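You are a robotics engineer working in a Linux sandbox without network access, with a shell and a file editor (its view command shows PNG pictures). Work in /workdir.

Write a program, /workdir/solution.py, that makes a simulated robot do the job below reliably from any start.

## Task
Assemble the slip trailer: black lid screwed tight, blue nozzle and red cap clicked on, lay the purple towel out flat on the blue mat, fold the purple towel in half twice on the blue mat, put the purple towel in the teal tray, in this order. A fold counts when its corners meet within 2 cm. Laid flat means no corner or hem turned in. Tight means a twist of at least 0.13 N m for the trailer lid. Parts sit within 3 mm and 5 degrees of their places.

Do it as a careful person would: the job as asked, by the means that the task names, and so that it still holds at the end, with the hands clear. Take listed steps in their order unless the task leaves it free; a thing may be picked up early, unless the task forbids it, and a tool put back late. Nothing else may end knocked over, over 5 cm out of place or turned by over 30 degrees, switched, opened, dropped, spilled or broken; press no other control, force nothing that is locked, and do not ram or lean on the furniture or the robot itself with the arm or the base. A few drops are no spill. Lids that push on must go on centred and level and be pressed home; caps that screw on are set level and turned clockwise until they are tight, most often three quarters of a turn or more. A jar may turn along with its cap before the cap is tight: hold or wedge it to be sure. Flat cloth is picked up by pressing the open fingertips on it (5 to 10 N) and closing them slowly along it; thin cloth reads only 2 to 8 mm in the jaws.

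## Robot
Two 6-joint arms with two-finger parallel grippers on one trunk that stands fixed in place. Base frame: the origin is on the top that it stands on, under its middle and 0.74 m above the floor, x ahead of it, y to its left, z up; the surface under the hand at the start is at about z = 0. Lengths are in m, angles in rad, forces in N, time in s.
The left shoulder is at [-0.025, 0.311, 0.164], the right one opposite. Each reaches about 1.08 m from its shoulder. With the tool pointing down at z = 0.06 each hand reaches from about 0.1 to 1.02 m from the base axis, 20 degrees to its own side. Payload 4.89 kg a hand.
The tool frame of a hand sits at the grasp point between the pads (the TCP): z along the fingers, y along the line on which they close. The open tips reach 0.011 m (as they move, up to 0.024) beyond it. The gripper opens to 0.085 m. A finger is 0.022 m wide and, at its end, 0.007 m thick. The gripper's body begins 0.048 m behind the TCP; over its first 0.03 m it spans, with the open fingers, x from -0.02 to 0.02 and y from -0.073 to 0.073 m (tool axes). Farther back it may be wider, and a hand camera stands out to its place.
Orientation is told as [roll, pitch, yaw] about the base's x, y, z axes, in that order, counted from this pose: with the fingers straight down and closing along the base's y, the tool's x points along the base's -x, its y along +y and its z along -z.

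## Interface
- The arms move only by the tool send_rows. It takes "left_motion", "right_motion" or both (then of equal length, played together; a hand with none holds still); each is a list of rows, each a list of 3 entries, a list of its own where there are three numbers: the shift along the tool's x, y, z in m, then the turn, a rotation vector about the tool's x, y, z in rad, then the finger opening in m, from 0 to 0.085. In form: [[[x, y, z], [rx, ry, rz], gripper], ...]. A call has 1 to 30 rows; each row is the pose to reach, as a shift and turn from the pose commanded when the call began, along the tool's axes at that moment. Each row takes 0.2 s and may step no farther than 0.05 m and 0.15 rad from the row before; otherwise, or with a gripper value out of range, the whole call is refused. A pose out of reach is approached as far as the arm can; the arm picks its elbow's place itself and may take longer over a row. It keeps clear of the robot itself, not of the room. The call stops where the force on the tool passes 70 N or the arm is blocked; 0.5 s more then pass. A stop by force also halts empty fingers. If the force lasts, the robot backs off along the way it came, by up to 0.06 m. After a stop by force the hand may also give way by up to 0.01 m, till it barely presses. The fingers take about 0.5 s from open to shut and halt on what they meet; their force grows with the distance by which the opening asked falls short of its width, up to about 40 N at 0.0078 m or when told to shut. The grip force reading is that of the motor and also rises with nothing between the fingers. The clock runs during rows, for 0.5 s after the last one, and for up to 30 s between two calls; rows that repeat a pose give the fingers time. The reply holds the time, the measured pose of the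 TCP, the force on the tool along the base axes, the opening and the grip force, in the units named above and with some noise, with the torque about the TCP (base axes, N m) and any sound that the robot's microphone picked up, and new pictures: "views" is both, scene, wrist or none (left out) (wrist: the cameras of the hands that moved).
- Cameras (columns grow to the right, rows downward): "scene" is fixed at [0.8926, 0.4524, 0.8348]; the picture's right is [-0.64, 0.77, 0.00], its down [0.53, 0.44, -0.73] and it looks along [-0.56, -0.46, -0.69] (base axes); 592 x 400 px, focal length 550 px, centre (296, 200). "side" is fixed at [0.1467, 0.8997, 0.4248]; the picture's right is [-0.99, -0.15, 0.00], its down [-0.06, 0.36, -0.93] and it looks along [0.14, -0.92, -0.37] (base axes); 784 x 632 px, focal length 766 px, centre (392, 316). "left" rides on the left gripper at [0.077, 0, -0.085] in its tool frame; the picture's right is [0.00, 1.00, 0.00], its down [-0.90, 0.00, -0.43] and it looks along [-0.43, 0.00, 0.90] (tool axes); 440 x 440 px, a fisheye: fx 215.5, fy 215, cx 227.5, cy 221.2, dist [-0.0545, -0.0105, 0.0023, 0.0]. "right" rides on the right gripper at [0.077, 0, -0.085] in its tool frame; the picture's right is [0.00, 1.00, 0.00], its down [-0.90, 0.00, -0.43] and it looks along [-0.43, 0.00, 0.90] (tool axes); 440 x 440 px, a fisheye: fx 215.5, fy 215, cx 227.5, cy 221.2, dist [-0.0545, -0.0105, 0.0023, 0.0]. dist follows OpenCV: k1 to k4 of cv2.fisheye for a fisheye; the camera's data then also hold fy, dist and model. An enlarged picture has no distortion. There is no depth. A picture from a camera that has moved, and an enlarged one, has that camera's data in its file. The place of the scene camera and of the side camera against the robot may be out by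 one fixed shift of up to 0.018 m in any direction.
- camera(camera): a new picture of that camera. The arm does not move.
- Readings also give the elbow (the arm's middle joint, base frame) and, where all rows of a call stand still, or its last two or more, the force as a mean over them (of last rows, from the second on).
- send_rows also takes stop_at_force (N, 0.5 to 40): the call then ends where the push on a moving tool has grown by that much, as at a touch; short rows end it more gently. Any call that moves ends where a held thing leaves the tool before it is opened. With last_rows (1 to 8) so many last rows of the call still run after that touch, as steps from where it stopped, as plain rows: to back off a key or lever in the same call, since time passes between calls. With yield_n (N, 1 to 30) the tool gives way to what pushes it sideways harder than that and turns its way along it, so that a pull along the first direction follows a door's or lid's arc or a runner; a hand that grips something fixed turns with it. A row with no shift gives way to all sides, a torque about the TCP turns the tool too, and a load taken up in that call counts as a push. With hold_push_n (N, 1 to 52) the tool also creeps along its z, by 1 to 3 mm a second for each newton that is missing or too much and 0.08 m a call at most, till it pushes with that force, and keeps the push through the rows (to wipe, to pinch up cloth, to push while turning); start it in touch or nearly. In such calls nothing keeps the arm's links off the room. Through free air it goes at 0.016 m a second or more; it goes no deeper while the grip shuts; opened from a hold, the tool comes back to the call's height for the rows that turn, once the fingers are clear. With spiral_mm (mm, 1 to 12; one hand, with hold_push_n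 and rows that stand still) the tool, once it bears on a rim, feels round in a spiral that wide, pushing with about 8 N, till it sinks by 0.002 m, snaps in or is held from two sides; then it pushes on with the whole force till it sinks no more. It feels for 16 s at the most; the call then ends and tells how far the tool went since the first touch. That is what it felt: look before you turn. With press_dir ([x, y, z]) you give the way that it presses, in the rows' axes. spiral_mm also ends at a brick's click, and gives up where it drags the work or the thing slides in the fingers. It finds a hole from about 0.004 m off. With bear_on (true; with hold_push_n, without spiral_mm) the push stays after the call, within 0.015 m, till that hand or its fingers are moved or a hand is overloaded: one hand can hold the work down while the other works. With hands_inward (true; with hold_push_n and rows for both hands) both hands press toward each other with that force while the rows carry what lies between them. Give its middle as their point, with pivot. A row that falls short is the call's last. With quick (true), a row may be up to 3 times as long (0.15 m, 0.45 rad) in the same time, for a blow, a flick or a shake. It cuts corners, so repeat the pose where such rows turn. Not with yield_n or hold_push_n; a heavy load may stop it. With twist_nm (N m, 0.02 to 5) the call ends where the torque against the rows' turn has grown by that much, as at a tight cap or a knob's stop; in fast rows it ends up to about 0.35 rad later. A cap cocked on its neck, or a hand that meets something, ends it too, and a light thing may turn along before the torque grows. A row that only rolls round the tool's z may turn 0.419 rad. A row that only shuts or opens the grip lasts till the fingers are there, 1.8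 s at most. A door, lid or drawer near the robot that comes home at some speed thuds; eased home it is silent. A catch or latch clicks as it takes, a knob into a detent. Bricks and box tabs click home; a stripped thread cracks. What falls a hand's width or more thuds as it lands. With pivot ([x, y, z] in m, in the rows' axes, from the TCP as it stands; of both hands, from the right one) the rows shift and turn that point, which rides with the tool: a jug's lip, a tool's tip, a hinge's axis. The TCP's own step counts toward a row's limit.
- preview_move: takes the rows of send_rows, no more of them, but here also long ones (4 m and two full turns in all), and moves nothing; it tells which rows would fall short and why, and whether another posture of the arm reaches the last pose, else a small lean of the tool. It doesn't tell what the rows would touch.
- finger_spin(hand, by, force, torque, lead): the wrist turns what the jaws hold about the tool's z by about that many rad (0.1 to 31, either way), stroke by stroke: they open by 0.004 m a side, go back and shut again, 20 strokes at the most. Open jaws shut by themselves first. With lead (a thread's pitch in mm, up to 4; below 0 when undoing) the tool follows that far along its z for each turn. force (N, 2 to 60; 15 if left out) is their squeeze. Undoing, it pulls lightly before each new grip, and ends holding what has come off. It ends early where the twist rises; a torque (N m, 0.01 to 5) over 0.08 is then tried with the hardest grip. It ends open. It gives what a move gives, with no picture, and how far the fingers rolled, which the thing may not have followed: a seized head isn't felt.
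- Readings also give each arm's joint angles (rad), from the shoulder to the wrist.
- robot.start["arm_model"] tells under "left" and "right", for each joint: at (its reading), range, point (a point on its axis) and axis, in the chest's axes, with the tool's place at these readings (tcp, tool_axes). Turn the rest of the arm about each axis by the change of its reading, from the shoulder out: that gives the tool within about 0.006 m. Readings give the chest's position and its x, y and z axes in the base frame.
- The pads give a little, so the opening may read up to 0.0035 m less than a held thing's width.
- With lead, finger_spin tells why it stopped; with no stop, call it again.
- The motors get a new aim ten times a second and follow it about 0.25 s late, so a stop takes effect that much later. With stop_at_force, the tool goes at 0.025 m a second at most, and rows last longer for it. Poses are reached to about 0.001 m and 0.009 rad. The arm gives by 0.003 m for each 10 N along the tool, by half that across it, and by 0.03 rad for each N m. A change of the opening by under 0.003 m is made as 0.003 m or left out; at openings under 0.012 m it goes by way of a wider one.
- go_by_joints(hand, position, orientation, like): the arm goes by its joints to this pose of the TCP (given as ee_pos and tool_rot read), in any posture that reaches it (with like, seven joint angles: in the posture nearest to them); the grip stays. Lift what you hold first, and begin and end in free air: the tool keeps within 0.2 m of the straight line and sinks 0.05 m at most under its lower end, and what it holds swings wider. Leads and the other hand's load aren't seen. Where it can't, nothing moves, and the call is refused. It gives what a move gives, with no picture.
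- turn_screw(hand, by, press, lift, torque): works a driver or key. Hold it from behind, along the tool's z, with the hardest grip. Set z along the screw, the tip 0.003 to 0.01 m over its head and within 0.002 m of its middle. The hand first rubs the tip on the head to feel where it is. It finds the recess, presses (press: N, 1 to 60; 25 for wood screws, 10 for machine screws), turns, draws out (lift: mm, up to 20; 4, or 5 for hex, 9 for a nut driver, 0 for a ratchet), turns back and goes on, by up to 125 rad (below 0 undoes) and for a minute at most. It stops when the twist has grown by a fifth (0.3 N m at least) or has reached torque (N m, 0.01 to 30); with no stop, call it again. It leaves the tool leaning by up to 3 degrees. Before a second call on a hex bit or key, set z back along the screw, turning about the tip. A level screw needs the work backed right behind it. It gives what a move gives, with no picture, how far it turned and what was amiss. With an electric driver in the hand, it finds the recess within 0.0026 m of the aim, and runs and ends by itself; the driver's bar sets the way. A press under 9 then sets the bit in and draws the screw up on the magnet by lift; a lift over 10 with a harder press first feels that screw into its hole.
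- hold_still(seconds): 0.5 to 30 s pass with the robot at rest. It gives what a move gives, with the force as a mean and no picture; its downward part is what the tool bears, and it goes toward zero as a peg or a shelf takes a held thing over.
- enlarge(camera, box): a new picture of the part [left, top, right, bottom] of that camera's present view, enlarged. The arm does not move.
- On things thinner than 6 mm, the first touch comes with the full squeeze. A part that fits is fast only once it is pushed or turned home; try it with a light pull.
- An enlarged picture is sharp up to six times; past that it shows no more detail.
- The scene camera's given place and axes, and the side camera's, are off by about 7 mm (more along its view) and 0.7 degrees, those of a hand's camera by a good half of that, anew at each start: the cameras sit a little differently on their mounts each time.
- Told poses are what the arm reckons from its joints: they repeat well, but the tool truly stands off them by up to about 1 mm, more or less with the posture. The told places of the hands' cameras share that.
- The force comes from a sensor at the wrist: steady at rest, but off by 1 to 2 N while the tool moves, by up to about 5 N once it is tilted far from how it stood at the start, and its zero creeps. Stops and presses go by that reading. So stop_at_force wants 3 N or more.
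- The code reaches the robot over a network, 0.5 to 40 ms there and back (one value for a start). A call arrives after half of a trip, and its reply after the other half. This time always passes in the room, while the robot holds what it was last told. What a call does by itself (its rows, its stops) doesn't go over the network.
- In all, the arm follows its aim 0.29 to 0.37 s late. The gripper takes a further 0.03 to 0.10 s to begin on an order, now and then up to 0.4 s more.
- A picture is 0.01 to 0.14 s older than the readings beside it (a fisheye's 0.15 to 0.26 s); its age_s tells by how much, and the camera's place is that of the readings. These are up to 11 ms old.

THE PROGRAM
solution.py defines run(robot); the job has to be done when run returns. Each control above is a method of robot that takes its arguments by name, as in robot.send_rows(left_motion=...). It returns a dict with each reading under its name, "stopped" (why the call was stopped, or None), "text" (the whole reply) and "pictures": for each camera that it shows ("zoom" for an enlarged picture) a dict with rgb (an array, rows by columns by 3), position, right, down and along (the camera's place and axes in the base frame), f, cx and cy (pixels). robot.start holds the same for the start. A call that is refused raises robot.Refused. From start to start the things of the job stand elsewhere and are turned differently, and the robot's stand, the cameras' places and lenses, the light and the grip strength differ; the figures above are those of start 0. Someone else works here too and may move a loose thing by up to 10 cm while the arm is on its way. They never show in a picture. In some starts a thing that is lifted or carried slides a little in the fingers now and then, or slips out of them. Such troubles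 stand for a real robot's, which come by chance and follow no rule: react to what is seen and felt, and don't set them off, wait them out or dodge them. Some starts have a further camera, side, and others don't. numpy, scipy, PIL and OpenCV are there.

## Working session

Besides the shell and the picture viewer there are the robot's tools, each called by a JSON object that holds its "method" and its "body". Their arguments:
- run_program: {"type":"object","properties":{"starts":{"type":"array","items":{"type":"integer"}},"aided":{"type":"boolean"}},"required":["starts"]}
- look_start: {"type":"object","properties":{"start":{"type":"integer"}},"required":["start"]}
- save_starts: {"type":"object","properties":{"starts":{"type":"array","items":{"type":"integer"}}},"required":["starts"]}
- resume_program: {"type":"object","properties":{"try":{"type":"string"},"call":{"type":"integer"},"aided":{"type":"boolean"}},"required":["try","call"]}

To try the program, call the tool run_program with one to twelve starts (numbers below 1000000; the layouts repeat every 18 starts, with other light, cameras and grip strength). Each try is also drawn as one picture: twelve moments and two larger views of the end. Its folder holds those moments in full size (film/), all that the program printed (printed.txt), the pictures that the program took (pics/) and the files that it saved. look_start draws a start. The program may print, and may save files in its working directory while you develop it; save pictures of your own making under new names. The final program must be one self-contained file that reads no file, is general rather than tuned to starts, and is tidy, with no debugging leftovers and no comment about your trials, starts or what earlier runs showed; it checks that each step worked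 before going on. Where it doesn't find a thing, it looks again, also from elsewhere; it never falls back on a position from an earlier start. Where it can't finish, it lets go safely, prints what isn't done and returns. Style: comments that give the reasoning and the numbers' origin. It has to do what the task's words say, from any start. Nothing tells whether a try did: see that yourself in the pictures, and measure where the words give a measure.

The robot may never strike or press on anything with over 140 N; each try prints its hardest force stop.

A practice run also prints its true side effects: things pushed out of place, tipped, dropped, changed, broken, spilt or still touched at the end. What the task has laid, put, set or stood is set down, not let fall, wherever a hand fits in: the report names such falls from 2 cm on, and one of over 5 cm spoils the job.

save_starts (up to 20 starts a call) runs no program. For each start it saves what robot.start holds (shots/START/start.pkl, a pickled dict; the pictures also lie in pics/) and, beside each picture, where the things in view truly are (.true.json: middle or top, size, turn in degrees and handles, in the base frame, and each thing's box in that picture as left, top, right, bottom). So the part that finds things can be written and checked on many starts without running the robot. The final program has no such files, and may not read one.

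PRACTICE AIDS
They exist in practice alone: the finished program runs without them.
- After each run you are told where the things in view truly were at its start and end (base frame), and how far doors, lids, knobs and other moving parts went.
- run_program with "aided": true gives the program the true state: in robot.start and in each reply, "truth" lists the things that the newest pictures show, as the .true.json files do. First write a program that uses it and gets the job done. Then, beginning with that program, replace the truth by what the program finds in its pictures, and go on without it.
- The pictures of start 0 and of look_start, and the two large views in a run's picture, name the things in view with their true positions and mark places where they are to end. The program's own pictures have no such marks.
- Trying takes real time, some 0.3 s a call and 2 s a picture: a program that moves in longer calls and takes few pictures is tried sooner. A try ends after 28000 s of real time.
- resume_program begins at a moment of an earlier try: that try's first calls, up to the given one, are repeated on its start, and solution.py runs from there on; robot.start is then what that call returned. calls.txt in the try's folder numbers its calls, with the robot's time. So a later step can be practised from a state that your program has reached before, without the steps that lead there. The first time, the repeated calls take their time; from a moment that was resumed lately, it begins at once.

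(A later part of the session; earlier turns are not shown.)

```bash
cd /workdir && cat fin/i_towel.py
```

```text
# ---------------------------------------------------------------------------------------------
# Laying the towel out, folding it, and putting it in the tray
# ---------------------------------------------------------------------------------------------

class Towel(Cloth):
    def put_away(self):
        self.put_in_tray(self.fold_second(self.fold_first(self.lay_out())))

    # -- laying it out --

    def find(self):
        """The towel's outline: on the mat, or else wherever a search turns it up."""
        with contextlib.suppress(Trouble):
            return self.look(LEFT, self.table.mat.centre, 0.4)
        self.park(LEFT)
        for view in self.table.search_views():
            with contextlib.suppress(Trouble):
                return self.outline(view)
        raise Trouble("the towel is nowhere to be seen")

    def fetch(self, point):
        """Bring the towel back to the mat, and return where it was let go. Hanging by its middle
        it clears the trailer."""
        self.park(LEFT)
        heap = self.look(RIGHT, point, 0.3, layers=3)
        self.pinch({RIGHT: ridge_at(heap.centre, 0.0, V.get('fg', 0.04))}, top=0.05)
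        self.to_height([RIGHT], 0.53)
        self.swing(RIGHT, Pose(self.origin + vec(-0.03, -0.15, 0.53), down()))
        self.to_height([RIGHT], 0.37)
        self.lay([RIGHT], vec(0.03, 0.25, 0), 0.03, seconds=4, brush=0.5)
        self.release([RIGHT])
        self.park(RIGHT)
        return self.origin + 0.1 * Y

    def take_tip(self, hand, tip, pointing, depths, top):
        """Pinch the cloth just short of a tip. If that is curled or narrow and the fingers come up
        with less than a doubled layer (4 mm), they try again farther in."""
        for depth in depths:
            spot = tip - depth * pointing
            with contextlib.suppress(Trouble):
                self.pinch({hand: ridge_at(spot, reachable_yaw(hand, spot, heading(pointing)))}, top)
                if self.arms.gap(hand) > 0.003:
                    return
            self.release([hand])
            self.hover(hand, tip - 0.03 * pointing, 0.3, reachable_yaw(hand, spot, heading(pointing)))
            outline = self.outline(self.eyes.wide(hand), LAYER)
            tip, pointing = outline.tip(outline.points @ pointing - 0.5 * norm(outline.points - tip))
            say('RETIP', tip, pointing)
        raise Trouble(f"the {hand} hand gets no hold of the towel")

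    def trail(self, tip, pointing):
        """Hang the towel from the left hand by this tip and draw it out over the mat. Return the
        tip that then trails behind, and where it points."""
        arms, origin = self.arms, self.origin
        high = origin + vec(-0.06, 0.03, 0.52)
        self.take_tip(LEFT, tip, pointing, (0.02, 0.028, 0.04), 0.04)
        self.swing(LEFT, upright_at(LEFT, high, arm_joints(LEFT, arms.pose(LEFT))[5]))
        self.swing(LEFT, Pose(origin + vec(0, -0.15, 0.52), down(math.pi / 2)))
        self.to_height([LEFT], 0.47)
        start = arms.pose(LEFT)
        self.sweep({LEFT: lambda s: Pose(start.p + vec(0, 0.39 * s, -0.36 * s**1.2), start.R)}, 4)
        arms.travel(RIGHT, Pose(origin + vec(0, -0.16, 0.25), down(-math.pi / 2)), 0.04)
        return self.outline(self.eyes.wide(RIGHT)).farthest_from(arms.pose(LEFT).p)

    def take_diagonal(self):
        """Get two opposite corners into the hands.

        Whatever point the towel hangs by, its lowest point is a corner. If that lies a whole
        diagonal away, the hand has a corner too; if not, it starts anew with the one found."""
        heap = self.find()
        if self.table.mat.outside(heap.centre) > -0.05:
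            head = self.fetch(heap.centre)
            tip, pointing = self.find().farthest_from(head)
        else:
            offsets = heap.points - heap.centre  # far left is where the left hand gets at it best
            tip, pointing = heap.tip(norm(offsets) + 0.3 * offsets @ toward(0.5))
        for _ in range(4):
            say('TIP', tip, pointing)
            tip, pointing = self.trail(tip, pointing)
            span = norm(tip - tips_of(self.arms.pose(LEFT)))
            say('TRAIL', tip, pointing, span)
            if span > DIAGONAL - 0.058:
                return self.take_tip(RIGHT, tip, pointing, (0.022, 0.035, 0.05), 0.015)
            self.to_height([LEFT], 0.04, 0.03 * Y)
            self.release([LEFT])
            self.park(RIGHT)
        raise Trouble("no corner of the towel was found")

    def take_long_side(self):
        """Laid down by its diagonal, the towel shows its two other corners as peaks. The right
        hand changes over to the one that shares a long side with the left hand's corner."""
        arms, origin = self.arms, self.origin
        self.carry({LEFT: Pose(origin + vec(0.17, 0.22, 0.3), down(math.pi / 2)),
                    RIGHT: Pose(origin + vec(0.17, -0.215, 0.3), down(-math.pi / 2))})
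        self.to_height(HANDS, 0.235)
        self.to_height(HANDS, 0.035, -0.24 * X, seconds=3)
        held = flat(arms.pose(LEFT).p) + 0.02 * Y
        self.release([RIGHT])
        arms.travel(RIGHT, Pose(origin + vec(0.05, -0.08, 0.25), down(-0.5)), 0.04)
        outline = self.outline(self.eyes.wide(RIGHT), LAYER)
        expected = held + TOWEL_LENGTH / DIAGONAL * vec(TOWEL_WIDTH, -TOWEL_LENGTH, 0)
        near = norm(outline.points - expected) < 0.08
        if not near.any():
            raise Trouble("the towel shows no third corner")
        peak, _ = outline.tip(np.where(near, outline.points @ toward(-0.2), -1))
        hem = unit(peak - held)
        say('PEAK', peak, expected, norm(peak - held))
        self.pinch({RIGHT: Pinch(peak - 0.014 * hem - 0.006 * left_of(hem), left_of(hem), heading(hem), layers=1)})

    def lay_out(self):
        self.park(RIGHT)
        self.take_diagonal()
        self.take_long_side()
        middle = vec(self.table.mat.x - 0.125, self.origin[1] + 0.01, 0.34)
        self.carry({LEFT: Pose(middle + 0.176 * Y + 0.012 * X, down(math.pi / 4)),
                    RIGHT: Pose(middle - 0.176 * Y, down(-math.pi / 2))})
        self.to_height(HANDS, 0.29)
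        self.lay(HANDS, 0.3 * X, 0.022, brush=0.45)
        self.release(HANDS)
        return self.check_flat()

    def spread(self, hand, point, pointing):
        """A hard pinch can leave a corner rolled up like a cone. Fingers that open on it undo that."""
        arms, across = self.arms, left_of(pointing)
        above = Pinch(point + 0.012 * across, across, heading(pointing), 0.024).pose(0.03)
        arms.travel(hand, above, 0.024)
        arms.settle(hand, above, 0.001)
        arms.touch(hand, 0.04)
        arms.send({hand: [(arms.pose(hand), gap) for gap in (0.024, 0.024, *np.arange(0.03, 0.061, 0.006), 0.06)]},
                  hold_push_n=8)
        arms.shift([hand], 0.1 * UP, seconds=1.2)

    def check_flat(self):
        for depth in (0.022, 0.04, 0.03, 0.055, None):
            self.park(RIGHT)
            outline = self.look(LEFT, vec(self.table.mat.x + 0.06, self.origin[1], 0), 0.38)
            angles, tips = [], []
            for corner in outline.corners:
                view, near = self.corner_view(LEFT, corner, LAYER / 2)
                outward = unit(corner - outline.centre)
                tip, first, second = near.hems(near.points @ outward, 0.02)
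                angles.append(math.degrees(math.acos(first @ second)))
                tips.append((flat(view.on_level(view.project(tip + LAYER / 2 * UP), 0.025)), -unit(first + second)))
            say('ANGLES', np.round(angles), outline.blunt)
            worst = int(np.argmin(angles))
            if angles[worst] > (72 if depth == 0.022 else 62) or depth is None:
                break
            hand = LEFT if worst in (1, 2) else RIGHT
            self.park(LEFT if hand == RIGHT else RIGHT)
            tip, pointing = tips[worst]
            self.spread(hand, tip - depth * pointing, pointing)
        if min(angles) <= 62 or max(angles) > 115 or outline.area < 0.098:
            raise Trouble("the towel does not lie flat")
        return outline

    # -- folding --

    def fold_first(self, outline):
        """Lift the towel by both ends of its short middle line, so that it folds itself as it
        hangs, and lay it down again toward the right."""
        near, far = (outline.corners[k:k + 2].mean(axis=0) for k in (0, 2))
        along, mat = unit(far - near), self.table.mat
        inset, yaw = V.get('inset', 14) * 1e-3, heading(along) + V.get('twist', 0.12)
        fg = V.get('fgap', 48) * 1e-3
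        self.pinch({LEFT: ridge_at(near + inset * along + V.get('nl', 3) * 1e-3 * Y, yaw, fg), RIGHT: ridge_at(far - inset * along + V.get('fl', 5.5) * 1e-3 * Y, yaw, fg)})
        HOOK('pinched')
        self.to_height(HANDS, 0.235)
        HOOK('hung')
        # Where both arms reach it at ease, and where it is on the mat after either fold.
        place = vec(mat.x - 0.033, np.clip(mat.y - 0.06, -0.03, 0.11), 0)
        half = (norm(far - near) / 2 - inset + V.get('taut', 0) * 5e-4) * X
        self.carry({RIGHT: Pose(place + vec(0, 0.16, 0.225) + half, down()),
                    LEFT: Pose(place + vec(0, 0.16, 0.225) - half, down())})
        self.lay(HANDS, -0.26 * Y, 0.011, dict.fromkeys(HANDS, V.get('kroll', 1.0)))
        self.release(HANDS)
        self.park(RIGHT)
        return self.check_first_fold(self.look(LEFT, place + 0.03 * Y, 0.33, layers=2))

    def fold_second(self, outline):
        """Take both layers at the near end with both hands and turn them over onto the far end."""
        arms, (crease, corner, far, _) = self.arms, outline.corners
        ahead, hem = unit(far - corner), unit(crease - corner)
        self.hover(LEFT, corner + 0.04 * ahead, 0.26, -math.pi / 2)
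        corner = self.corner_view(LEFT, corner, LAYER)[1].extent(corner, -ahead, left_of(ahead))
        far = self.corner_view(LEFT, far, LAYER)[1].extent(far, ahead, left_of(ahead))
        say('REACH', corner, far)
        ahead = unit(far - corner)
        across = -left_of(ahead)
        spots = {LEFT: corner + 0.025 * across, RIGHT: outline.corners[1] + 0.172 * hem}
        self.pinch({hand: Pinch(spots[hand] - V.get('out', 4) * 1e-3 * ahead, -ahead, heading(side * across), 0.056, 0.12, 2)
                    for hand, side in ((LEFT, 1), (RIGHT, -1))}, top=0.026)

        def turning(hand, start, s):
            foot = flat(tips_of(start))
            span = V.get('aim', 231.5) * 1e-3 - (foot + spots[hand] - 2 * corner) @ ahead
            place = (foot + (ahead * span - V.get('fy', 3) * 1e-3 * across) * (1 - math.cos(math.pi * s)) / 2
                     + UP * (0.006 + 0.032 * s + 0.42 * span * math.sin(math.pi * s)))
            return with_tips_at(place, leaning(ahead, (0.12 + V.get('froll', 0.9)) * s) @ start.R)

        HOOK('gripped')
        say('FLIP', [(tips_of(arms.pose(hand)) - corner) @ ahead for hand in HANDS], ahead)
        self.sweep({hand: functools.partial(turning, hand, arms.pose(hand)) for hand in HANDS}, 6)
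        HOOK('flipped')
        arms.send({hand: [(raised(arms.pose(hand), 0.006), 0.03)] * 2 for hand in HANDS})
        arms.shift(HANDS, 0.07 * ahead + 0.03 * UP, seconds=2)
        arms.shift(HANDS, 0.1 * UP)
        self.check_free(HANDS)
        self.park(RIGHT)
        return self.check_second_fold(self.look(LEFT, far + 0.06 * across - 0.04 * ahead, 0.26, layers=4))

    # -- into the tray --

    def find_tray(self):
        self.park(RIGHT)
        if not self.table.note_tray(self.eyes.wide(RIGHT)):
            if not any(map(self.table.note_tray, self.table.search_views())):
                raise Trouble("the tray is nowhere to be seen")

    def put_in_tray(self, outline):
        """Hung by the short side where its four hems lie, the layers cannot slide on each other."""
        arms, table = self.arms, self.table
        _, near, far, crease = outline.corners
        outward, length = left_of(unit(far - near)), norm(far - crease)
        self.park(LEFT)
        self.find_tray()
        spot = far - V.get('cpos', 57) * 1e-3 * unit(far - near)
        closing = turn(V.get('ctwist', 0) * UP) @ outward
        self.pinch({RIGHT: Pinch(spot + 0.007 * outward, closing, heading(closing) - math.pi / 2, V.get('g', 0.072), V.get('roll', 0.4), 4)}, top=0.03)
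        HOOK('scooped')
        start = arms.pose(RIGHT)
        length -= (spot - tips_of(start)) @ outward
        self.sweep({RIGHT: lambda s: Pose(start.p - outward * (length - 0.03) * s
                                          + UP * (length + 0.02) * math.sin(s * math.pi / 2), start.R)}, 3)
        say('LIFTED', arms.gap(RIGHT), arms.reply['right_finger_force'])
        high = length + table.trailer_top + 0.06
        self.to_height([RIGHT], high + TIPS)

        def over_tray(height):
            axis = toward(table.tray.yaw)
            place = table.tray.corner(-1, 0) + 0.021 * axis - (0.069 - V.get('cpos', 57) * 1e-3) * left_of(axis)
            return with_tips_at(place + height * UP, turn((table.tray.yaw - heading(closing)) * UP) @ start.R)

        self.sweep({RIGHT: round_the_base(RIGHT, arms.pose(RIGHT), over_tray(high))}, 6)
        table.note_tray(self.eyes.wide(RIGHT))
        self.carry({RIGHT: over_tray(high)})
        self.carry({RIGHT: over_tray(length + 0.04)})
        axis = toward(table.tray.yaw)
        self.lay([RIGHT], (length + 0.008) * axis, 0.04, seconds=4.4, brush=0.4)
        HOOK('laid')
        # The finger that lies on the towel stays where it is.
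        pose = arms.pose(RIGHT)
        opening = leaning(axis, V.get('roll', 0.4)) @ axis
        arms.send({RIGHT: [(Pose(pose.p + opening * (gap - 0.02) / 2, pose.R), gap) for gap in (0.035, 0.05, 0.065, 0.08, 0.08)]})
        arms.shift([RIGHT], 0.12 * UP + 0.03 * axis)
        self.check_free([RIGHT])
        self.check_tray(self.look(RIGHT, table.tray.centre + 0.06 * axis, 0.3, layers=4))
        self.park(RIGHT)

    # -- the checks --

    def check_first_fold(self, outline):
        """The bend takes 3 mm of the half length. The layers are offset along the left side."""
        if not outline.is_oblong(TOWEL_LENGTH / 2 - 0.003, TOWEL_WIDTH):
            raise Trouble("the corners of the first fold do not meet")
        return outline

    def check_second_fold(self, outline):
        _, near, far, _ = outline.corners
        if (not outline.is_oblong(TOWEL_LENGTH / 2 - 0.003, TOWEL_WIDTH / 2 + 0.002)
                or self.stagger(LEFT, far, unit(far - near), 4 * LAYER) > V.get('limit', 22) * 1e-3):
            raise Trouble("the corners of the second fold do not meet")
        return outline

    def check_tray(self, outline):
        _, _, left, right = outline.corners
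        if self.table.tray.outside(outline.points).max() > 0:
            raise Trouble("the towel does not lie within the tray")
        if (not outline.is_oblong(TOWEL_WIDTH / 2 + 0.006, TOWEL_LENGTH / 2)
                or self.stagger(RIGHT, right, unit(right - left), 4 * LAYER + TRAY_FLOOR) > V.get('limit', 22) * 1e-3):
            raise Trouble("the towel has not kept its folds in the tray")
```

```bash
cd /workdir && cat fin/h_cloth.py fin/y_survey.py exp/full.py
```

```text
# ---------------------------------------------------------------------------------------------
# Seeing and holding the towel
# ---------------------------------------------------------------------------------------------

TOWEL_LENGTH, TOWEL_WIDTH, LAYER = 0.395, 0.276, 0.006  # measured in pictures of it lying flat
DIAGONAL = math.hypot(TOWEL_LENGTH, TOWEL_WIDTH)
CLOTH_PUSH = 10  # N; with less the pads slide over a corner instead of gathering it
TIPS = fingertip(0.008)


class Outline:
    """The towel's outline, as points in order."""

    def __init__(self, points):
        self.points = flat(points)
        moments = cv2.moments(points[:, :2].astype(np.float32))
        self.area = moments["m00"]
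        self.centre = vec(moments["m10"], moments["m01"], 0) / self.area

    def hems(self, score, length):
        """The point that scores highest, and the directions in which the outline leaves it."""
        tip = self.points[np.argmax(score)]
        ring = np.roll(self.points, -np.argmax(score), axis=0) - tip
        ring = ring[norm(ring) > length]
        return tip, unit(ring[0]), unit(ring[-1])

    def tip(self, score):
        """The point that scores highest, and the direction in which the cloth points there."""
        tip, first, second = self.hems(score, 0.035)
        return tip, -unit(first + second)

    def farthest_from(self, point):
        return self.tip(norm(self.points - flat(point)))

    def extent(self, corner, *directions):
        """The corner of the box, with these axes, that just holds all layers at this corner."""
        distances = norm(self.points - corner)
        near = self.points[distances <= max(0.035, distances.min())]
        return sum(direction * (near @ direction).max() for direction in directions)

    def corners(self):
        """Near right, near left, far left, far right: where lines through the four sides meet."""
        box = Rectangle.around(self.points)
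        ahead = toward((box.yaw + math.pi / 4) % (math.pi / 2) - math.pi / 4)
        lines = []
        for outward in (-left_of(ahead), -ahead, left_of(ahead), ahead):
            out, along = ((self.points - box.centre) @ axis for axis in (outward, left_of(outward)))
            side = self.points[(out > 0) & (abs(along) < 0.75 * along.max())]
            dx, dy, x, y = cv2.fitLine(side[:, :2].astype(np.float32) * 1000, cv2.DIST_HUBER, 0, 0.01, 0.001)[:, 0]
            lines.append(np.cross(vec(x / 1000, y / 1000, 1), vec(dx, dy, 0)))
        crossing = np.cross(lines, np.roll(lines, -1, axis=0))
        return flat(crossing / crossing[:, 2:])

    @property
    def sides(self):
        """The lengths of the near, left, far and right side."""
        return norm(np.roll(self.corners, -1, axis=0) - self.corners)

    @property
    def blunt(self):
        """For each corner, how far the cloth stays short of it."""
        return norm(self.points - self.corners[:, None]).min(axis=1)

    def is_oblong(self, near, left):
        """Whether it has four good corners, and sides of these lengths give or take 16 mm."""
        return abs(self.sides - (near, left, near, left)).max() < 0.016 and self.blunt.max() < 0.02


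def tips_of(pose):
    return pose.p + TIPS * pose.R[:, 2]


def with_tips_at(point, R):
    return Pose(point - TIPS * R[:, 2], R)


class Pinch(namedtuple("Pinch", "outer outward yaw gap roll layers", defaults=(0.04, 0.0, 0))):
    """A way to take cloth. One fingertip comes down at `outer`, the other `gap` further inward; a
    `roll` lowers the outer one. With `layers`, the inner finger stays while the outer one sweeps
    that many hems up to it. Without, both gather a ridge midway."""

    def pose(self, height):
        R = leaning(self.outward, self.roll) @ down(self.yaw)
        middle = flat(self.outer) + self.gap / 2 * self.inward + height * UP
        return Pose(middle - fingertip(self.gap) * R[:, 2], R)

    @property
    def inward(self):
        return leaning(self.outward, self.roll) @ -self.outward

    def closing(self, pose):
        gaps = (self.gap, self.gap, *np.arange(self.gap - 0.007, 0.0119, -0.007), 0, 0)
        if self.layers == 4: gaps = [max(gap, V.get('cgap', 16) * 1e-3) for gap in gaps]
        creep = self.inward / 2 if self.layers else 0 * X
        return [(Pose(pose.p + creep * (self.gap - max(gap, 0.004 * self.layers)), pose.R), gap)
                for gap in gaps]


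def ridge_at(point, yaw, gap=0.04):
    """The pinch that raises a ridge at this point, running along `yaw`."""
    across = left_of(toward(yaw))
    return Pinch(point + gap / 2 * across, across, yaw, gap)


class Cloth:
    """Both hands' work with the towel."""

    def __init__(self, table):
        self.table, self.arms, self.eyes = table, table.arms, table.eyes

    @property
    def origin(self):
        return self.table.towel_origin

    def outline(self, view, height=LAYER / 2):
        for pixels in patches(cleaned(is_towel(view), 1), 300):
            outline = Outline(view.on_level(pixels, height))
            if self.table.holds(outline.centre) and outline.area > 0.008:
                return outline
        raise Trouble("the towel is not to be seen")

    def park(self, *hands):
        for hand in hands:
            if norm(self.arms.pose(hand).p - PARKED[hand].p) > 0.01:
                self.arms.travel(hand, PARKED[hand], OPEN)

    def hover(self, hand, point, height, yaw=0.0):
        """Bring the hand's camera `height` straight above `point`."""
        R = down(yaw)
        self.arms.travel(hand, Pose(flat(point) + height * UP - R @ CAMERA_PLACE, R), OPEN)

    def look(self, hand, point, height, layers=1):
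        self.hover(hand, point, height)
        return self.outline(self.eyes.wide(hand), LAYER * (layers - 0.5))

    def corner_view(self, hand, corner, height):
        """An enlarged picture of a corner that lies this high, and the outline in it."""
        view = self.eyes.close(hand, flat(corner) + height * UP, 0.055)
        for pixels in patches(cleaned(is_towel(view), 2), 3000):
            return view, Outline(view.on_level(pixels, height))
        raise Trouble("a corner of the towel is not where it should be")

    def stagger(self, hand, corner, ahead, height):
        """How far the top layer's hem lies back from the foremost hem at the corner that is ahead
        and to the left. Seen from above, its rim is light and its shadow lies on the layer below."""
        self.hover(hand, corner - 0.008 * ahead, 0.2, heading(ahead) + (math.pi if hand == RIGHT else -math.pi / 2))
        view, outline = self.corner_view(hand, corner, height)
        corner = outline.extent(corner, ahead, left_of(ahead))
        back, inward = np.meshgrid(np.arange(-0.01, 0.05, 0.0005), np.arange(0.008, 0.022, 0.0005))
        pixels = view.project(corner + height * UP - back[..., None] * ahead - inward[..., None] * left_of(ahead))
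        hem = int(np.median(sample(is_towel(view), pixels).argmax(axis=1)))
        green = cv2.GaussianBlur(view.rgb[..., 1].astype(np.float32), (0, 0), 1.5)
        light = np.log(sample(green, pixels) + 10).mean(axis=0)[hem + 6:]
        rise = light[3:] - light[:-3]
        say('STAGGER', 0.0005 * (np.argmax(rise) + 7.5) + 0.0017, rise.max())
        # The rim is part of the layer: the corner lies 1.7 mm behind the step in brightness.
        return 0.0005 * (np.argmax(rise) + 7.5) + 0.0017 if rise.max() > 0.03 else 0.0

    def pinch(self, pinches, top=0.015):
        """Take the cloth, whose upper side lies under `top`."""
        arms = self.arms
        for hand, pinch in pinches.items():
            arms.travel(hand, pinch.pose(0.08 + top), pinch.gap)
        arms.move({hand: pinch.pose(top) for hand, pinch in pinches.items()}, seconds=1.2)
        for hand, pinch in pinches.items():
            arms.settle(hand, pinch.pose(top), 0.001)
            arms.touch(hand, top + 0.01)
        for group in [pinches] if all(pinch.layers for pinch in pinches.values()) else pinches:
            hands = group if group is pinches else [group]
            closing = {hand: pinches[hand].closing(arms.pose(hand)) for hand in hands}
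            if arms.send(closing, hold_push_n=CLOTH_PUSH):
                arms.grip(hands, 0, 0)  # a stop halts the fingers
        say('PINCH', [(arms.gap(hand), arms.reply[hand + '_finger_force']) for hand in pinches])
        self.check(pinches)

    def holds(self, hand):
        """Shut on nothing, the fingers read under 1 mm; on a doubled layer they read 4 mm."""
        return self.arms.gap(hand) > 0.002 and self.arms.reply[hand + "_finger_force"] > 1

    def check(self, hands):
        for hand in hands:
            if not self.holds(hand):
                raise Trouble(f"the {hand} hand has no hold of the towel")

    def check_free(self, hands):
        """Cloth can cling to an open pad. Then the fingers do not shut, high over the table."""
        arms = self.arms
        arms.grip(hands, 0)
        if any(map(self.holds, hands)):
            arms.grip(hands, OPEN)
            arms.shift(hands, 0.15 * UP)
            arms.grip(hands, 0)
        for hand in filter(self.holds, hands):
            self.to_height([hand], 0.08)
            arms.grip(HANDS, OPEN)
            raise DeadEnd(f"the towel clings to the {hand} hand")

    def sweep(self, ways, seconds):
        self.arms.follow(ways, seconds=seconds)
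        self.check(ways)

    def carry(self, goals, seconds=1.2):
        """At 0.13 m and 0.45 rad a second on average, which hardly sets the towel swinging."""
        starts = {hand: self.arms.pose(hand) for hand in goals}
        for hand, goal in goals.items():
            seconds = max(seconds, norm(goal.p - starts[hand].p) / 0.13,
                          norm(turn_between(starts[hand].R, goal.R)) / 0.45)
        self.sweep({hand: between(starts[hand], goal) for hand, goal in goals.items()}, seconds)

    def swing(self, hand, goal):
        """As carry(), but for one hand, and the way round that the wrist's joints allow."""
        way = round_the_base(hand, self.arms.pose(hand), goal)
        steps = list(itertools.pairwise(map(way, np.linspace(0, 1, 9))))
        self.sweep({hand: way}, max(1.2, sum(norm(b.p - a.p) for a, b in steps) / 0.13,
                                    sum(norm(turn_between(a.R, b.R)) for a, b in steps) / 0.45))

    def to_height(self, hands, height, offset=np.zeros(3), seconds=1.2):
        poses = {hand: self.arms.pose(hand) for hand in hands}
        self.carry({hand: Pose(flat(pose.p) + offset + height * UP, pose.R)
                    for hand, pose in poses.items()}, seconds)

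    def lay(self, hands, run, height, rolls=None, seconds=5.6, brush=0.3):
        """Lay the hanging cloth down behind the hands as they move by `run` and sink to `height`.

        They sink late, so that the free end brushes the table and trails instead of tucking under.
        `rolls` bend the held end the other way while the free end lands: two layers that bend
        only one way slide 10 mm along each other."""
        starts = {hand: self.arms.pose(hand) for hand in hands}

        def leaned(hand, offset, share):
            R = leaning(unit(run), share * rolls[hand]) if rolls else np.eye(3)
            return with_tips_at(tips_of(starts[hand]) + offset, R @ starts[hand].R)

        def laying(hand, s):
            sunk = min(1.0, s / 0.9)
            drop = (tips_of(starts[hand])[2] - height) * (brush * sunk + (1 - brush) * sunk**2.2)
            return leaned(hand, s * run - drop * UP, 1 - smooth((s - 0.54) / 0.46))

        if rolls:
            self.sweep({hand: functools.partial(leaned, hand, 0) for hand in hands}, max(rolls.values()) / 0.4)
            say('GAPS', [self.arms.gap(hand) for hand in hands])
        self.sweep({hand: functools.partial(laying, hand) for hand in hands}, seconds)

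    def release(self, hands):
        self.arms.grip(hands, 0.04, 0.04)
        self.arms.shift(hands, 0.15 * UP)
        self.check_free(hands)

    def let_go(self):
        """After a mishap: put down what the hands still hold, and take them clear."""
        arms, mat = self.arms, self.table.mat
        arms.wait()
        holding = list(filter(self.holds, HANDS))
        for hand in HANDS:
            if hand not in holding:
                with contextlib.suppress(Trouble):
                    arms.grip([hand], 0.04, 0.04)
                    self.park(hand)
        with contextlib.suppress(Trouble):
            for hand in holding:
                pose = arms.pose(hand)
                if mat.outside(pose.p) > 0 and pose.p[2] > 0.2:
                    self.swing(hand, Pose(self.origin + vec(0, -0.1, pose.p[2]), down()))
        if holding:
            with contextlib.suppress(Trouble):
                self.to_height(holding, 0.06)
            with contextlib.suppress(Trouble):
                self.release(holding)
        for hand in 2 * HANDS:  # one arm may have to wait till the other is out of its way
            with contextlib.suppress(Trouble):
                self.park(hand)

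def survey(table):
    """Find the mat, calibrate both cameras on its edges, and note what stands where."""
    arms, eyes = table.arms, table.eyes
    arms.travel(RIGHT, PARKED[RIGHT], OPEN)
    views = [table.find_mat(LEFT)]
    for along, across, height, yaw in ((0.4, -0.4, 0.25, 1.5), (0.1, 0.3, 0.15, 1.5), (0.5, -0.3, 0.17, -1.5)):
        arms.travel(LEFT, Pose(table.mat.corner(along, across) + height * UP, down(yaw)), height=0.15)
        views.append(eyes.wide(LEFT))
    table.calibrate(LEFT, views)
    overview = View(views[0].picture, eyes.mount[LEFT])
    table.note_heap(overview)
    arms.travel(LEFT, PARKED[LEFT])

    # The right hand does the fine work, so it also sees one corner from close by, from three sides.
    corner = table.mat.corner(1, -1)
    ahead = heading(corner - SHOULDER)
    views = []
    for yaw in (ahead + 2.0, ahead, ahead - 2.0):
        arms.travel(RIGHT, Pose(corner + 0.06 * toward(yaw) + 0.15 * UP, down(yaw)), height=0.15)
        views += [eyes.wide(RIGHT), eyes.close(RIGHT, corner, 0.08, wait=False)]
    high = list(itertools.islice(table.search_views(), 1))
    table.calibrate(RIGHT, views + high)
    for view in (overview, View(high[0].picture, eyes.mount[RIGHT])):
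        table.note_tray(view)
        for shape in (BOTTLE, LID, NOZZLE, CAP):
            for place in table.sightings(view, shape)[:1]:
                table.parts[shape] = shape.standing(*place[:2])


def persist(step, recover, tries):
    """Do a step. After a mishap, get the hands clear and begin it anew; pass the last one on."""
    for tries_left in reversed(range(tries)):
        try:
            return step()
        except DeadEnd:
            raise
        except Exception as mishap:  # a refused call or a senseless picture counts as one too
            print(f"Mishap: {mishap}.")
            say('TROUBLE', mishap, '' if isinstance(mishap, Trouble) else traceback.format_exc()[-600:])
            with contextlib.suppress(Trouble):
                recover()
            if not tries_left:
                raise


def run(robot):
    arms = Arms(robot)
    table = Table(arms, Eyes(arms))
    assembly, towel = Assembly(table), Towel(table)

    steps = [("find the things", lambda: survey(table), arms.wait, 3),
             ("screw the lid on", lambda: assembly.add(LID), assembly.free_hand, 6),
             ("click the nozzle on", lambda: assembly.add(NOZZLE), assembly.free_hand, 6),
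             ("click the cap on", lambda: assembly.add(CAP), assembly.free_hand, 6),
             ("make room for the towel", assembly.make_room, assembly.free_hand, 3),
             ("lay the towel out, fold it twice and put it in the tray", towel.put_away, towel.let_go, 8)]
    for done, (_, *step) in enumerate(steps):
        try:
            persist(*step)
        except Exception as reason:
            print(f"Not done ({reason}):", "; ".join(name for name, *_ in steps[done:]))
            return
    print("Done.")
# the final run() under observation; plan: {"vary":{...},"towel":1 (skip the assembly)}
V={}
import random
_run=run
def ol(o): return dict(c=o.corners[:,:2].round(4).tolist(),sides=o.sides.round(4).tolist(),blunt=o.blunt.round(4).tolist(),area=round(o.area,4))
def run(robot):
    r=Spy(robot); plan=claim(); rng=random.Random(os.getpid()*7919+time.time()); out=open('res.txt','w'); R={}; G=globals(); cyc=[0]
    def note(W,tag,o):
        if 'purple towel' in r.truth:
            C,t=rel(r,tag); R[tag]=dict(C=C.tolist(),open=t['lies_open'],top=t['top_z'],n=r.n,t=W.arms.reply['time'],o=ol(o))
        else: R[tag+'_o']=ol(o)
    def wrap(cls,name,f):
        old=getattr(cls,name); setattr(cls,name,lambda s,*a,**k:f(old,s,*a,**k))
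    def checked(tag):
        def f(old,W,o):
            note(W,tag,o)
            if tag=='tray': R['yaw']=W.table.tray.yaw-math.pi/2
            res=old(W,o); r.tag=dict(f1='f2',f2='tray',tray='end')[tag]; return res
        return f
    wrap(Towel,'check_first_fold',checked('f1')); wrap(Towel,'check_second_fold',checked('f2')); wrap(Towel,'check_tray',checked('tray'))
    def flat_(old,W): o=old(W); note(W,'flat',o); r.tag='f1'; return o
    wrap(Towel,'lay_out',flat_)
    def stag(old,W,*a): s=old(W,*a); R['st_'+r.tag]=round(1e3*s,1); return s
    wrap(Towel,'stagger',stag)
    def away(old,W):
        R.clear(); V.clear(); V.update({k:rng.choice(v) for k,v in plan.get('vary',{}).items()}); V.update(plan.get('set',{})); R.update(cycle=cyc[0],V={k:V[k] for k in plan.get('vary',{})},n0=r.n,t0=W.arms.reply['time']); say('CYCLE',cyc[0],V); cyc[0]+=1; r.tag='flat'
        try:
            old(W)
            if cyc[0]<plan.get('n',1): raise Trouble('again')
        except Exception as t: R['err']='%s@%d %s'%(r.tag,r.n,t); raise
        finally: print(json.dumps(R),file=out,flush=True)
    wrap(Towel,'put_away',away)
    def add(old,A,shape):
        r.tag=shape.name
        if plan.get('towel'): A.table.trailer_top=0.124; return
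        old(A,shape); say('ADDED',shape.name,r.n,A.arms.reply['time'])
    wrap(Assembly,'add',add)
    if plan.get('towel'): Assembly.make_room=lambda s:None
    sv=survey
    def surv(T): sv(T); say('SURVEY',T.mat,T.tray,{s.name:p.centre for s,p in T.parts.items()},T.eyes.mount)
    G['survey']=surv
    if plan.get('tries'):
        ps=persist; G['persist']=lambda a,b,n:ps(a,b,min(n,plan['tries']) if n==8 else n)
    _run(r)
```

```bash
cd /workdir && cat fin/a_geometry.py fin/b_arms.py
```

```text
import contextlib
import functools
import itertools
import math
import re
from collections import namedtuple

import cv2
import numpy as np
from scipy.optimize import least_squares
from scipy.spatial.transform import Rotation


class Trouble(Exception):
    """A step cannot be finished; the text says why."""


class OutOfReach(Trouble):
    """No way was found to a pose, and nothing has moved."""


class DeadEnd(Exception):
    """Any further move would do harm."""


# ---------------------------------------------------------------------------------------------
# Geometry
# ---------------------------------------------------------------------------------------------

X, Y, UP = np.eye(3)
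FINGERS_DOWN = np.diag([-1.0, 1.0, -1.0])  # the tool's axes at roll = pitch = yaw = 0
Pose = namedtuple("Pose", "p R")  # place of the TCP; the tool's axes as columns


def vec(*numbers):
    return np.array(numbers, float)


def norm(v):
    return np.linalg.norm(v, axis=-1)


def unit(v):
    return v / norm(v)[..., None]


def flat(v):
    return v * vec(1, 1, 0)


def left_of(v):
    return np.cross(UP, v)


def heading(v):
    return math.atan2(v[1], v[0])


def toward(angle):
    return vec(math.cos(angle), math.sin(angle), 0)


def turn(rotation_vector):
    return Rotation.from_rotvec(rotation_vector).as_matrix()


def turn_between(first, second):
    """The rotation vector, in the first frame's axes, that leads to the second frame."""
    return Rotation.from_matrix(first.T @ second).as_rotvec()


def down(yaw=0.0):
    """Fingers straight down. The hand's camera then stands on the side opposite to `yaw`."""
    return turn(yaw * UP) @ FINGERS_DOWN


def leaning(direction, angle):
    """The rotation that leans the wrist toward `direction`, about the fingertips."""
    return turn(left_of(direction) * angle)


def smooth(s):
    s = min(1.0, max(0.0, s))
    return s * s * (3 - 2 * s)


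class Rectangle(namedtuple("Rectangle", "x y yaw length width")):
    """A level rectangle whose length runs along `yaw`."""

    @property
    def centre(self):
        return vec(self.x, self.y, 0)

    def corner(self, along, across):
        axis = toward(self.yaw)
        return self.centre + (along * self.length * axis + across * self.width * left_of(axis)) / 2

    def outside(self, points):
        """Distance of the points from the outline, below zero inside."""
        axis = toward(self.yaw)
        offset = points - self.centre
        over = np.stack([abs(offset @ axis) - self.length / 2,
                         abs(offset @ left_of(axis)) - self.width / 2], -1)
        return norm(np.maximum(over, 0)) + np.minimum(over.max(-1), 0)

    @classmethod
    def around(cls, points):
        (x, y), (a, b), degrees = cv2.minAreaRect(points[:, :2].astype(np.float32))
        yaw = math.radians(degrees) + (0 if a >= b else math.pi / 2)
        return cls(x, y, (yaw + math.pi / 2) % math.pi - math.pi / 2, max(a, b), min(a, b))


# ---------------------------------------------------------------------------------------------
# The arms
# ---------------------------------------------------------------------------------------------

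LEFT, RIGHT = HANDS = ("left", "right")
OPEN = 0.085
ROW_TIME, ROW_SHIFT, ROW_TURN, CALL_ROWS = 0.2, 0.049, 0.148, 30  # just inside send_rows' limits
TRAVEL_HEIGHT = 0.2  # of the TCP: the fingertips clear the assembled trailer by 0.04 m

# Link lengths, read off robot.start["arm_model"]. The left arm is the right one's mirror image.
SHOULDER = vec(0.06, -0.42, 0.164)
UPPER_ARM, FOREARM, WRIST_SIDE, WRIST_LINK, HAND_LENGTH = 0.425, 0.392, 0.134, 0.1, 0.2423
MIRROR = {RIGHT: vec(1, 1, 1), LEFT: vec(1, -1, 1)}
ROLL_RANGE = 3.0  # the last joint ends at 3.05 rad either way


def fingertip(gap):
    """How far the tips reach beyond the TCP: the fingers swing on links 0.0575 m long."""
    return math.sqrt(0.0575**2 - (gap / 2 - 0.0055) ** 2) - 0.033


def arm_joints(hand, pose):
    """The six joint angles for a pose, elbow up, or None if it is out of reach."""
    x, z = pose.R[:, 0] * MIRROR[hand], pose.R[:, 2] * MIRROR[hand]
    wrist = pose.p * MIRROR[hand] - HAND_LENGTH * z - SHOULDER
    radius = norm(flat(wrist))
    if radius <= WRIST_SIDE:
        return None
    base = heading(wrist) - math.asin(WRIST_SIDE / radius)
    ahead, side = toward(base), left_of(toward(base))
    link = unit(np.cross(z, side))
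    end = wrist - WRIST_LINK * link
    out, up = end @ ahead, end[2]
    bend = (out**2 + up**2 - UPPER_ARM**2 - FOREARM**2) / (2 * UPPER_ARM * FOREARM)
    if abs(bend) > 1:
        return None
    elbow = math.acos(bend)
    lift = math.atan2(out, up) - math.atan2(FOREARM * math.sin(elbow), UPPER_ARM + FOREARM * bend)
    return vec(base, lift, elbow, math.atan2(link[2], link @ ahead), math.acos(z @ side),
               math.atan2(-x @ np.cross(z, link), -x @ link))


def arm_shape(hand, joints):
    """The tool's pose for these joint angles, and the middles of the three wrist joints."""
    base, lift, elbow, pitch, swing, roll = joints
    ahead, side = toward(base), left_of(toward(base))
    end = SHOULDER + sum(length * (math.sin(angle) * ahead + math.cos(angle) * UP)
                         for length, angle in ((UPPER_ARM, lift), (FOREARM, lift + elbow)))
    link = math.cos(pitch) * ahead + math.sin(pitch) * UP
    z = math.sin(swing) * np.cross(side, link) + math.cos(swing) * side
    x = -math.cos(roll) * link - math.sin(roll) * np.cross(z, link)
    wrists = end + np.cumsum([0 * side, WRIST_SIDE * side, WRIST_LINK * link], axis=0)
    x, z, wrists = x * MIRROR[hand], z * MIRROR[hand], wrists * MIRROR[hand]
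    return Pose(wrists[2] + HAND_LENGTH * z, np.column_stack([x, np.cross(z, x), z])), wrists


def upright_at(hand, point, roll):
    """The pose at this point with the fingers down and the last joint at `roll`."""
    joints = arm_joints(hand, Pose(point, down()))
    return Pose(point, down(0.0 if joints is None else MIRROR[hand][1] * (joints[5] - roll)))


def reachable_yaw(hand, point, yaw):
    """This yaw for a hand that points down, or the nearest that the last joint allows."""
    joints = arm_joints(hand, Pose(point, down(yaw)))
    return yaw if joints is None else yaw + MIRROR[hand][1] * (joints[5] - np.clip(joints[5], -2.9, 2.9))


def between(first, second):
    """The straight way from one pose to another, as a function of s from 0 to 1."""
    spin = turn_between(first.R, second.R)
    return lambda s: Pose(first.p + s * (second.p - first.p), first.R @ turn(s * spin))


def round_the_base(hand, first, second):
    """A way that keeps its distance from the arm's base and the wrist joints within range."""
    joints = [arm_joints(hand, pose) for pose in (first, second)]
    if joints[0] is None or joints[1] is None:
        return between(first, second)
    base = flat(SHOULDER * MIRROR[hand])
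    polar = [vec(heading(p - base), norm(flat(p - base)), p[2]) for p in (first.p, second.p)]

    def way(s):
        angle, radius, height = polar[0] + s * (polar[1] - polar[0])
        pose, _ = arm_shape(hand, joints[0] + s * (joints[1] - joints[0]))
        return Pose(base + radius * toward(angle) + height * UP, pose.R)

    return way


def raised(pose, by):
    return Pose(pose.p + by * UP, pose.R)


def backed(pose, by):
    return Pose(pose.p - by * pose.R[:, 2], pose.R)


def at_least(pose, height):
    return raised(pose, max(0.0, height - pose.p[2]))


class Arms:
    """Moves in the base frame, turned into rows; holds the newest readings."""

    def __init__(self, robot):
        self.robot = robot
        self.reply = robot.start
        self.snaps = 0  # how many the microphone has picked up
        self.opening = {hand: 0.0 if self.reply[hand + "_finger_force"] > 10
                        else min(OPEN, self.gap(hand)) for hand in HANDS}

    def pose(self, hand):
        axes = Rotation.from_euler("xyz", self.reply[hand + "_tool_rot"]).as_matrix()
        return Pose(vec(*self.reply[hand + "_ee_pos"]), axes @ FINGERS_DOWN)

    def gap(self, hand):
        return self.reply[hand + "_finger_gap"]

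    def load(self, hand):
        """The force with which the hand presses down."""
        return self.reply[hand + "_contact_force"][2]

    def note(self, reply):
        self.reply = reply
        self.snaps += bool(re.search("heard:.*(snap|click)", reply["text"]))
        return reply["stopped"]

    def wait(self, seconds=0.5):
        self.note(self.robot.hold_still(seconds=seconds))

    def rows(self, hand, track):
        now = self.pose(hand)
        turns = np.array([turn_between(now.R, pose.R) for pose, _ in track])
        for before, spin in zip(turns, turns[1:]):
            if norm(spin - before) > math.pi:  # past half a turn: keep going the same way round
                spin *= 1 - 2 * math.pi / norm(spin)
        # The wrist sticks up to 0.009 rad off its aim. Correcting that only shifts the tool.
        turns *= norm(turns).max() > 0.013
        return [[(now.R.T @ (pose.p - now.p)).tolist(), spin.tolist(), float(gap)]
                for (pose, gap), spin in zip(track, turns)]

    def send(self, tracks, **options):
        """One call. `tracks` holds a (pose, opening) for each row of each hand."""
        motions = {hand + "_motion": self.rows(hand, track) for hand, track in tracks.items()}
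        self.opening.update({hand: track[-1][1] for hand, track in tracks.items()})
        return self.note(self.robot.send_rows(**motions, **options))

    def roll(self, hand, angle, step=0.4, **options):
        """Turn about the tool's own axis: clockwise, seen from above, with the fingers down."""
        count = math.ceil(abs(angle) / step)
        rows = [[[0, 0, 0], [0, 0, angle * (k + 1) / count], float(self.opening[hand])]
                for k in range(count)]
        return self.note(self.robot.send_rows(**{hand + "_motion": rows}, **options))

    def follow(self, ways, gap=None, seconds=0.0, eased=True):
        """Play the hands' ways together through free air, in as few rows as the limits allow."""
        count = max(1, round(seconds / ROW_TIME))
        while True:
            times = np.linspace(0, 1, count + 1)
            times = (1 - np.cos(math.pi * times)) / 2 if eased else times
            poses = {hand: [way(s) for s in times] for hand, way in ways.items()}
            worst = max(max(norm(b.p - a.p) / ROW_SHIFT, norm(turn_between(a.R, b.R)) / ROW_TURN)
                        for track in poses.values() for a, b in zip(track, track[1:]))
            if worst <= 0.97:
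                break
            count = max(count + 1, math.ceil(count * worst))
        for rows in np.array_split(np.arange(1, count + 1), math.ceil(count / CALL_ROWS)):
            tracks = {hand: [(poses[hand][k], self.opening[hand] if gap is None else gap)
                             for k in rows] for hand in ways}
            stopped = self.send(tracks)
            # A pose out of reach stops nothing, so the place reached is checked as well.
            short = max(norm(self.pose(hand).p - tracks[hand][-1][0].p) for hand in ways)
            if stopped or short > 0.02:
                raise Trouble(f"a move ended early ({stopped or 'out of reach'})")

    def move(self, goals, gap=None, seconds=0.0):
        self.follow({hand: between(self.pose(hand), goal) for hand, goal in goals.items()},
                    gap, seconds)

    def shift(self, hands, offset, gap=None, seconds=0.0):
        self.move({hand: Pose(self.pose(hand).p + offset, self.pose(hand).R) for hand in hands},
                  gap, seconds)

    def settle(self, hand, goal, tolerance=0.0005):
        """Long moves end a millimetre or two off; short ones take that out."""
        for _ in range(3):
            if norm(self.pose(hand).p - goal.p) < tolerance:
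                return
            self.move({hand: goal}, seconds=0.4)

    def travel(self, hand, goal, gap=None, height=TRAVEL_HEIGHT):
        """Straight up to `height`, round to above the goal, and straight down to it."""
        start = self.pose(hand)
        if start.p[2] < height - 0.005:
            self.move({hand: at_least(start, height)})
        self.follow({hand: round_the_base(hand, self.pose(hand), at_least(goal, height))}, gap)
        if goal.p[2] < height:
            self.move({hand: goal})

    def grip(self, hands, *gaps):
        """Take the fingers through these openings, a row each, where the hands stand."""
        self.send({hand: [(self.pose(hand), gap) for gap in gaps] for hand in hands})

    def touch(self, hand, depth, force=3.0, step=0.004):
        """Sink by `depth` at the most; tell whether the hand met something on the way."""
        start = self.pose(hand)
        count = min(CALL_ROWS, math.ceil(depth / step))
        track = [(raised(start, -depth * (k + 1) / count), self.opening[hand])
                 for k in range(count)]
        return bool(self.send({hand: track}, stop_at_force=force))

    def reaches(self, hand, goal, height=TRAVEL_HEIGHT, deeper=0.0):
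        """Whether the robot finds travel()'s way, and a bit deeper, clear of its own body."""
        way = round_the_base(hand, at_least(self.pose(hand), height), at_least(goal, height))
        poses = [*map(way, np.linspace(0, 1, 9)), raised(goal, -deeper)]
        track = [(pose, self.opening[hand]) for pose in poses]
        try:
            reply = self.robot.preview_move(**{hand + "_motion": self.rows(hand, track)})
        except self.robot.Refused:
            return False
        return "fall short" not in reply["text"]
```

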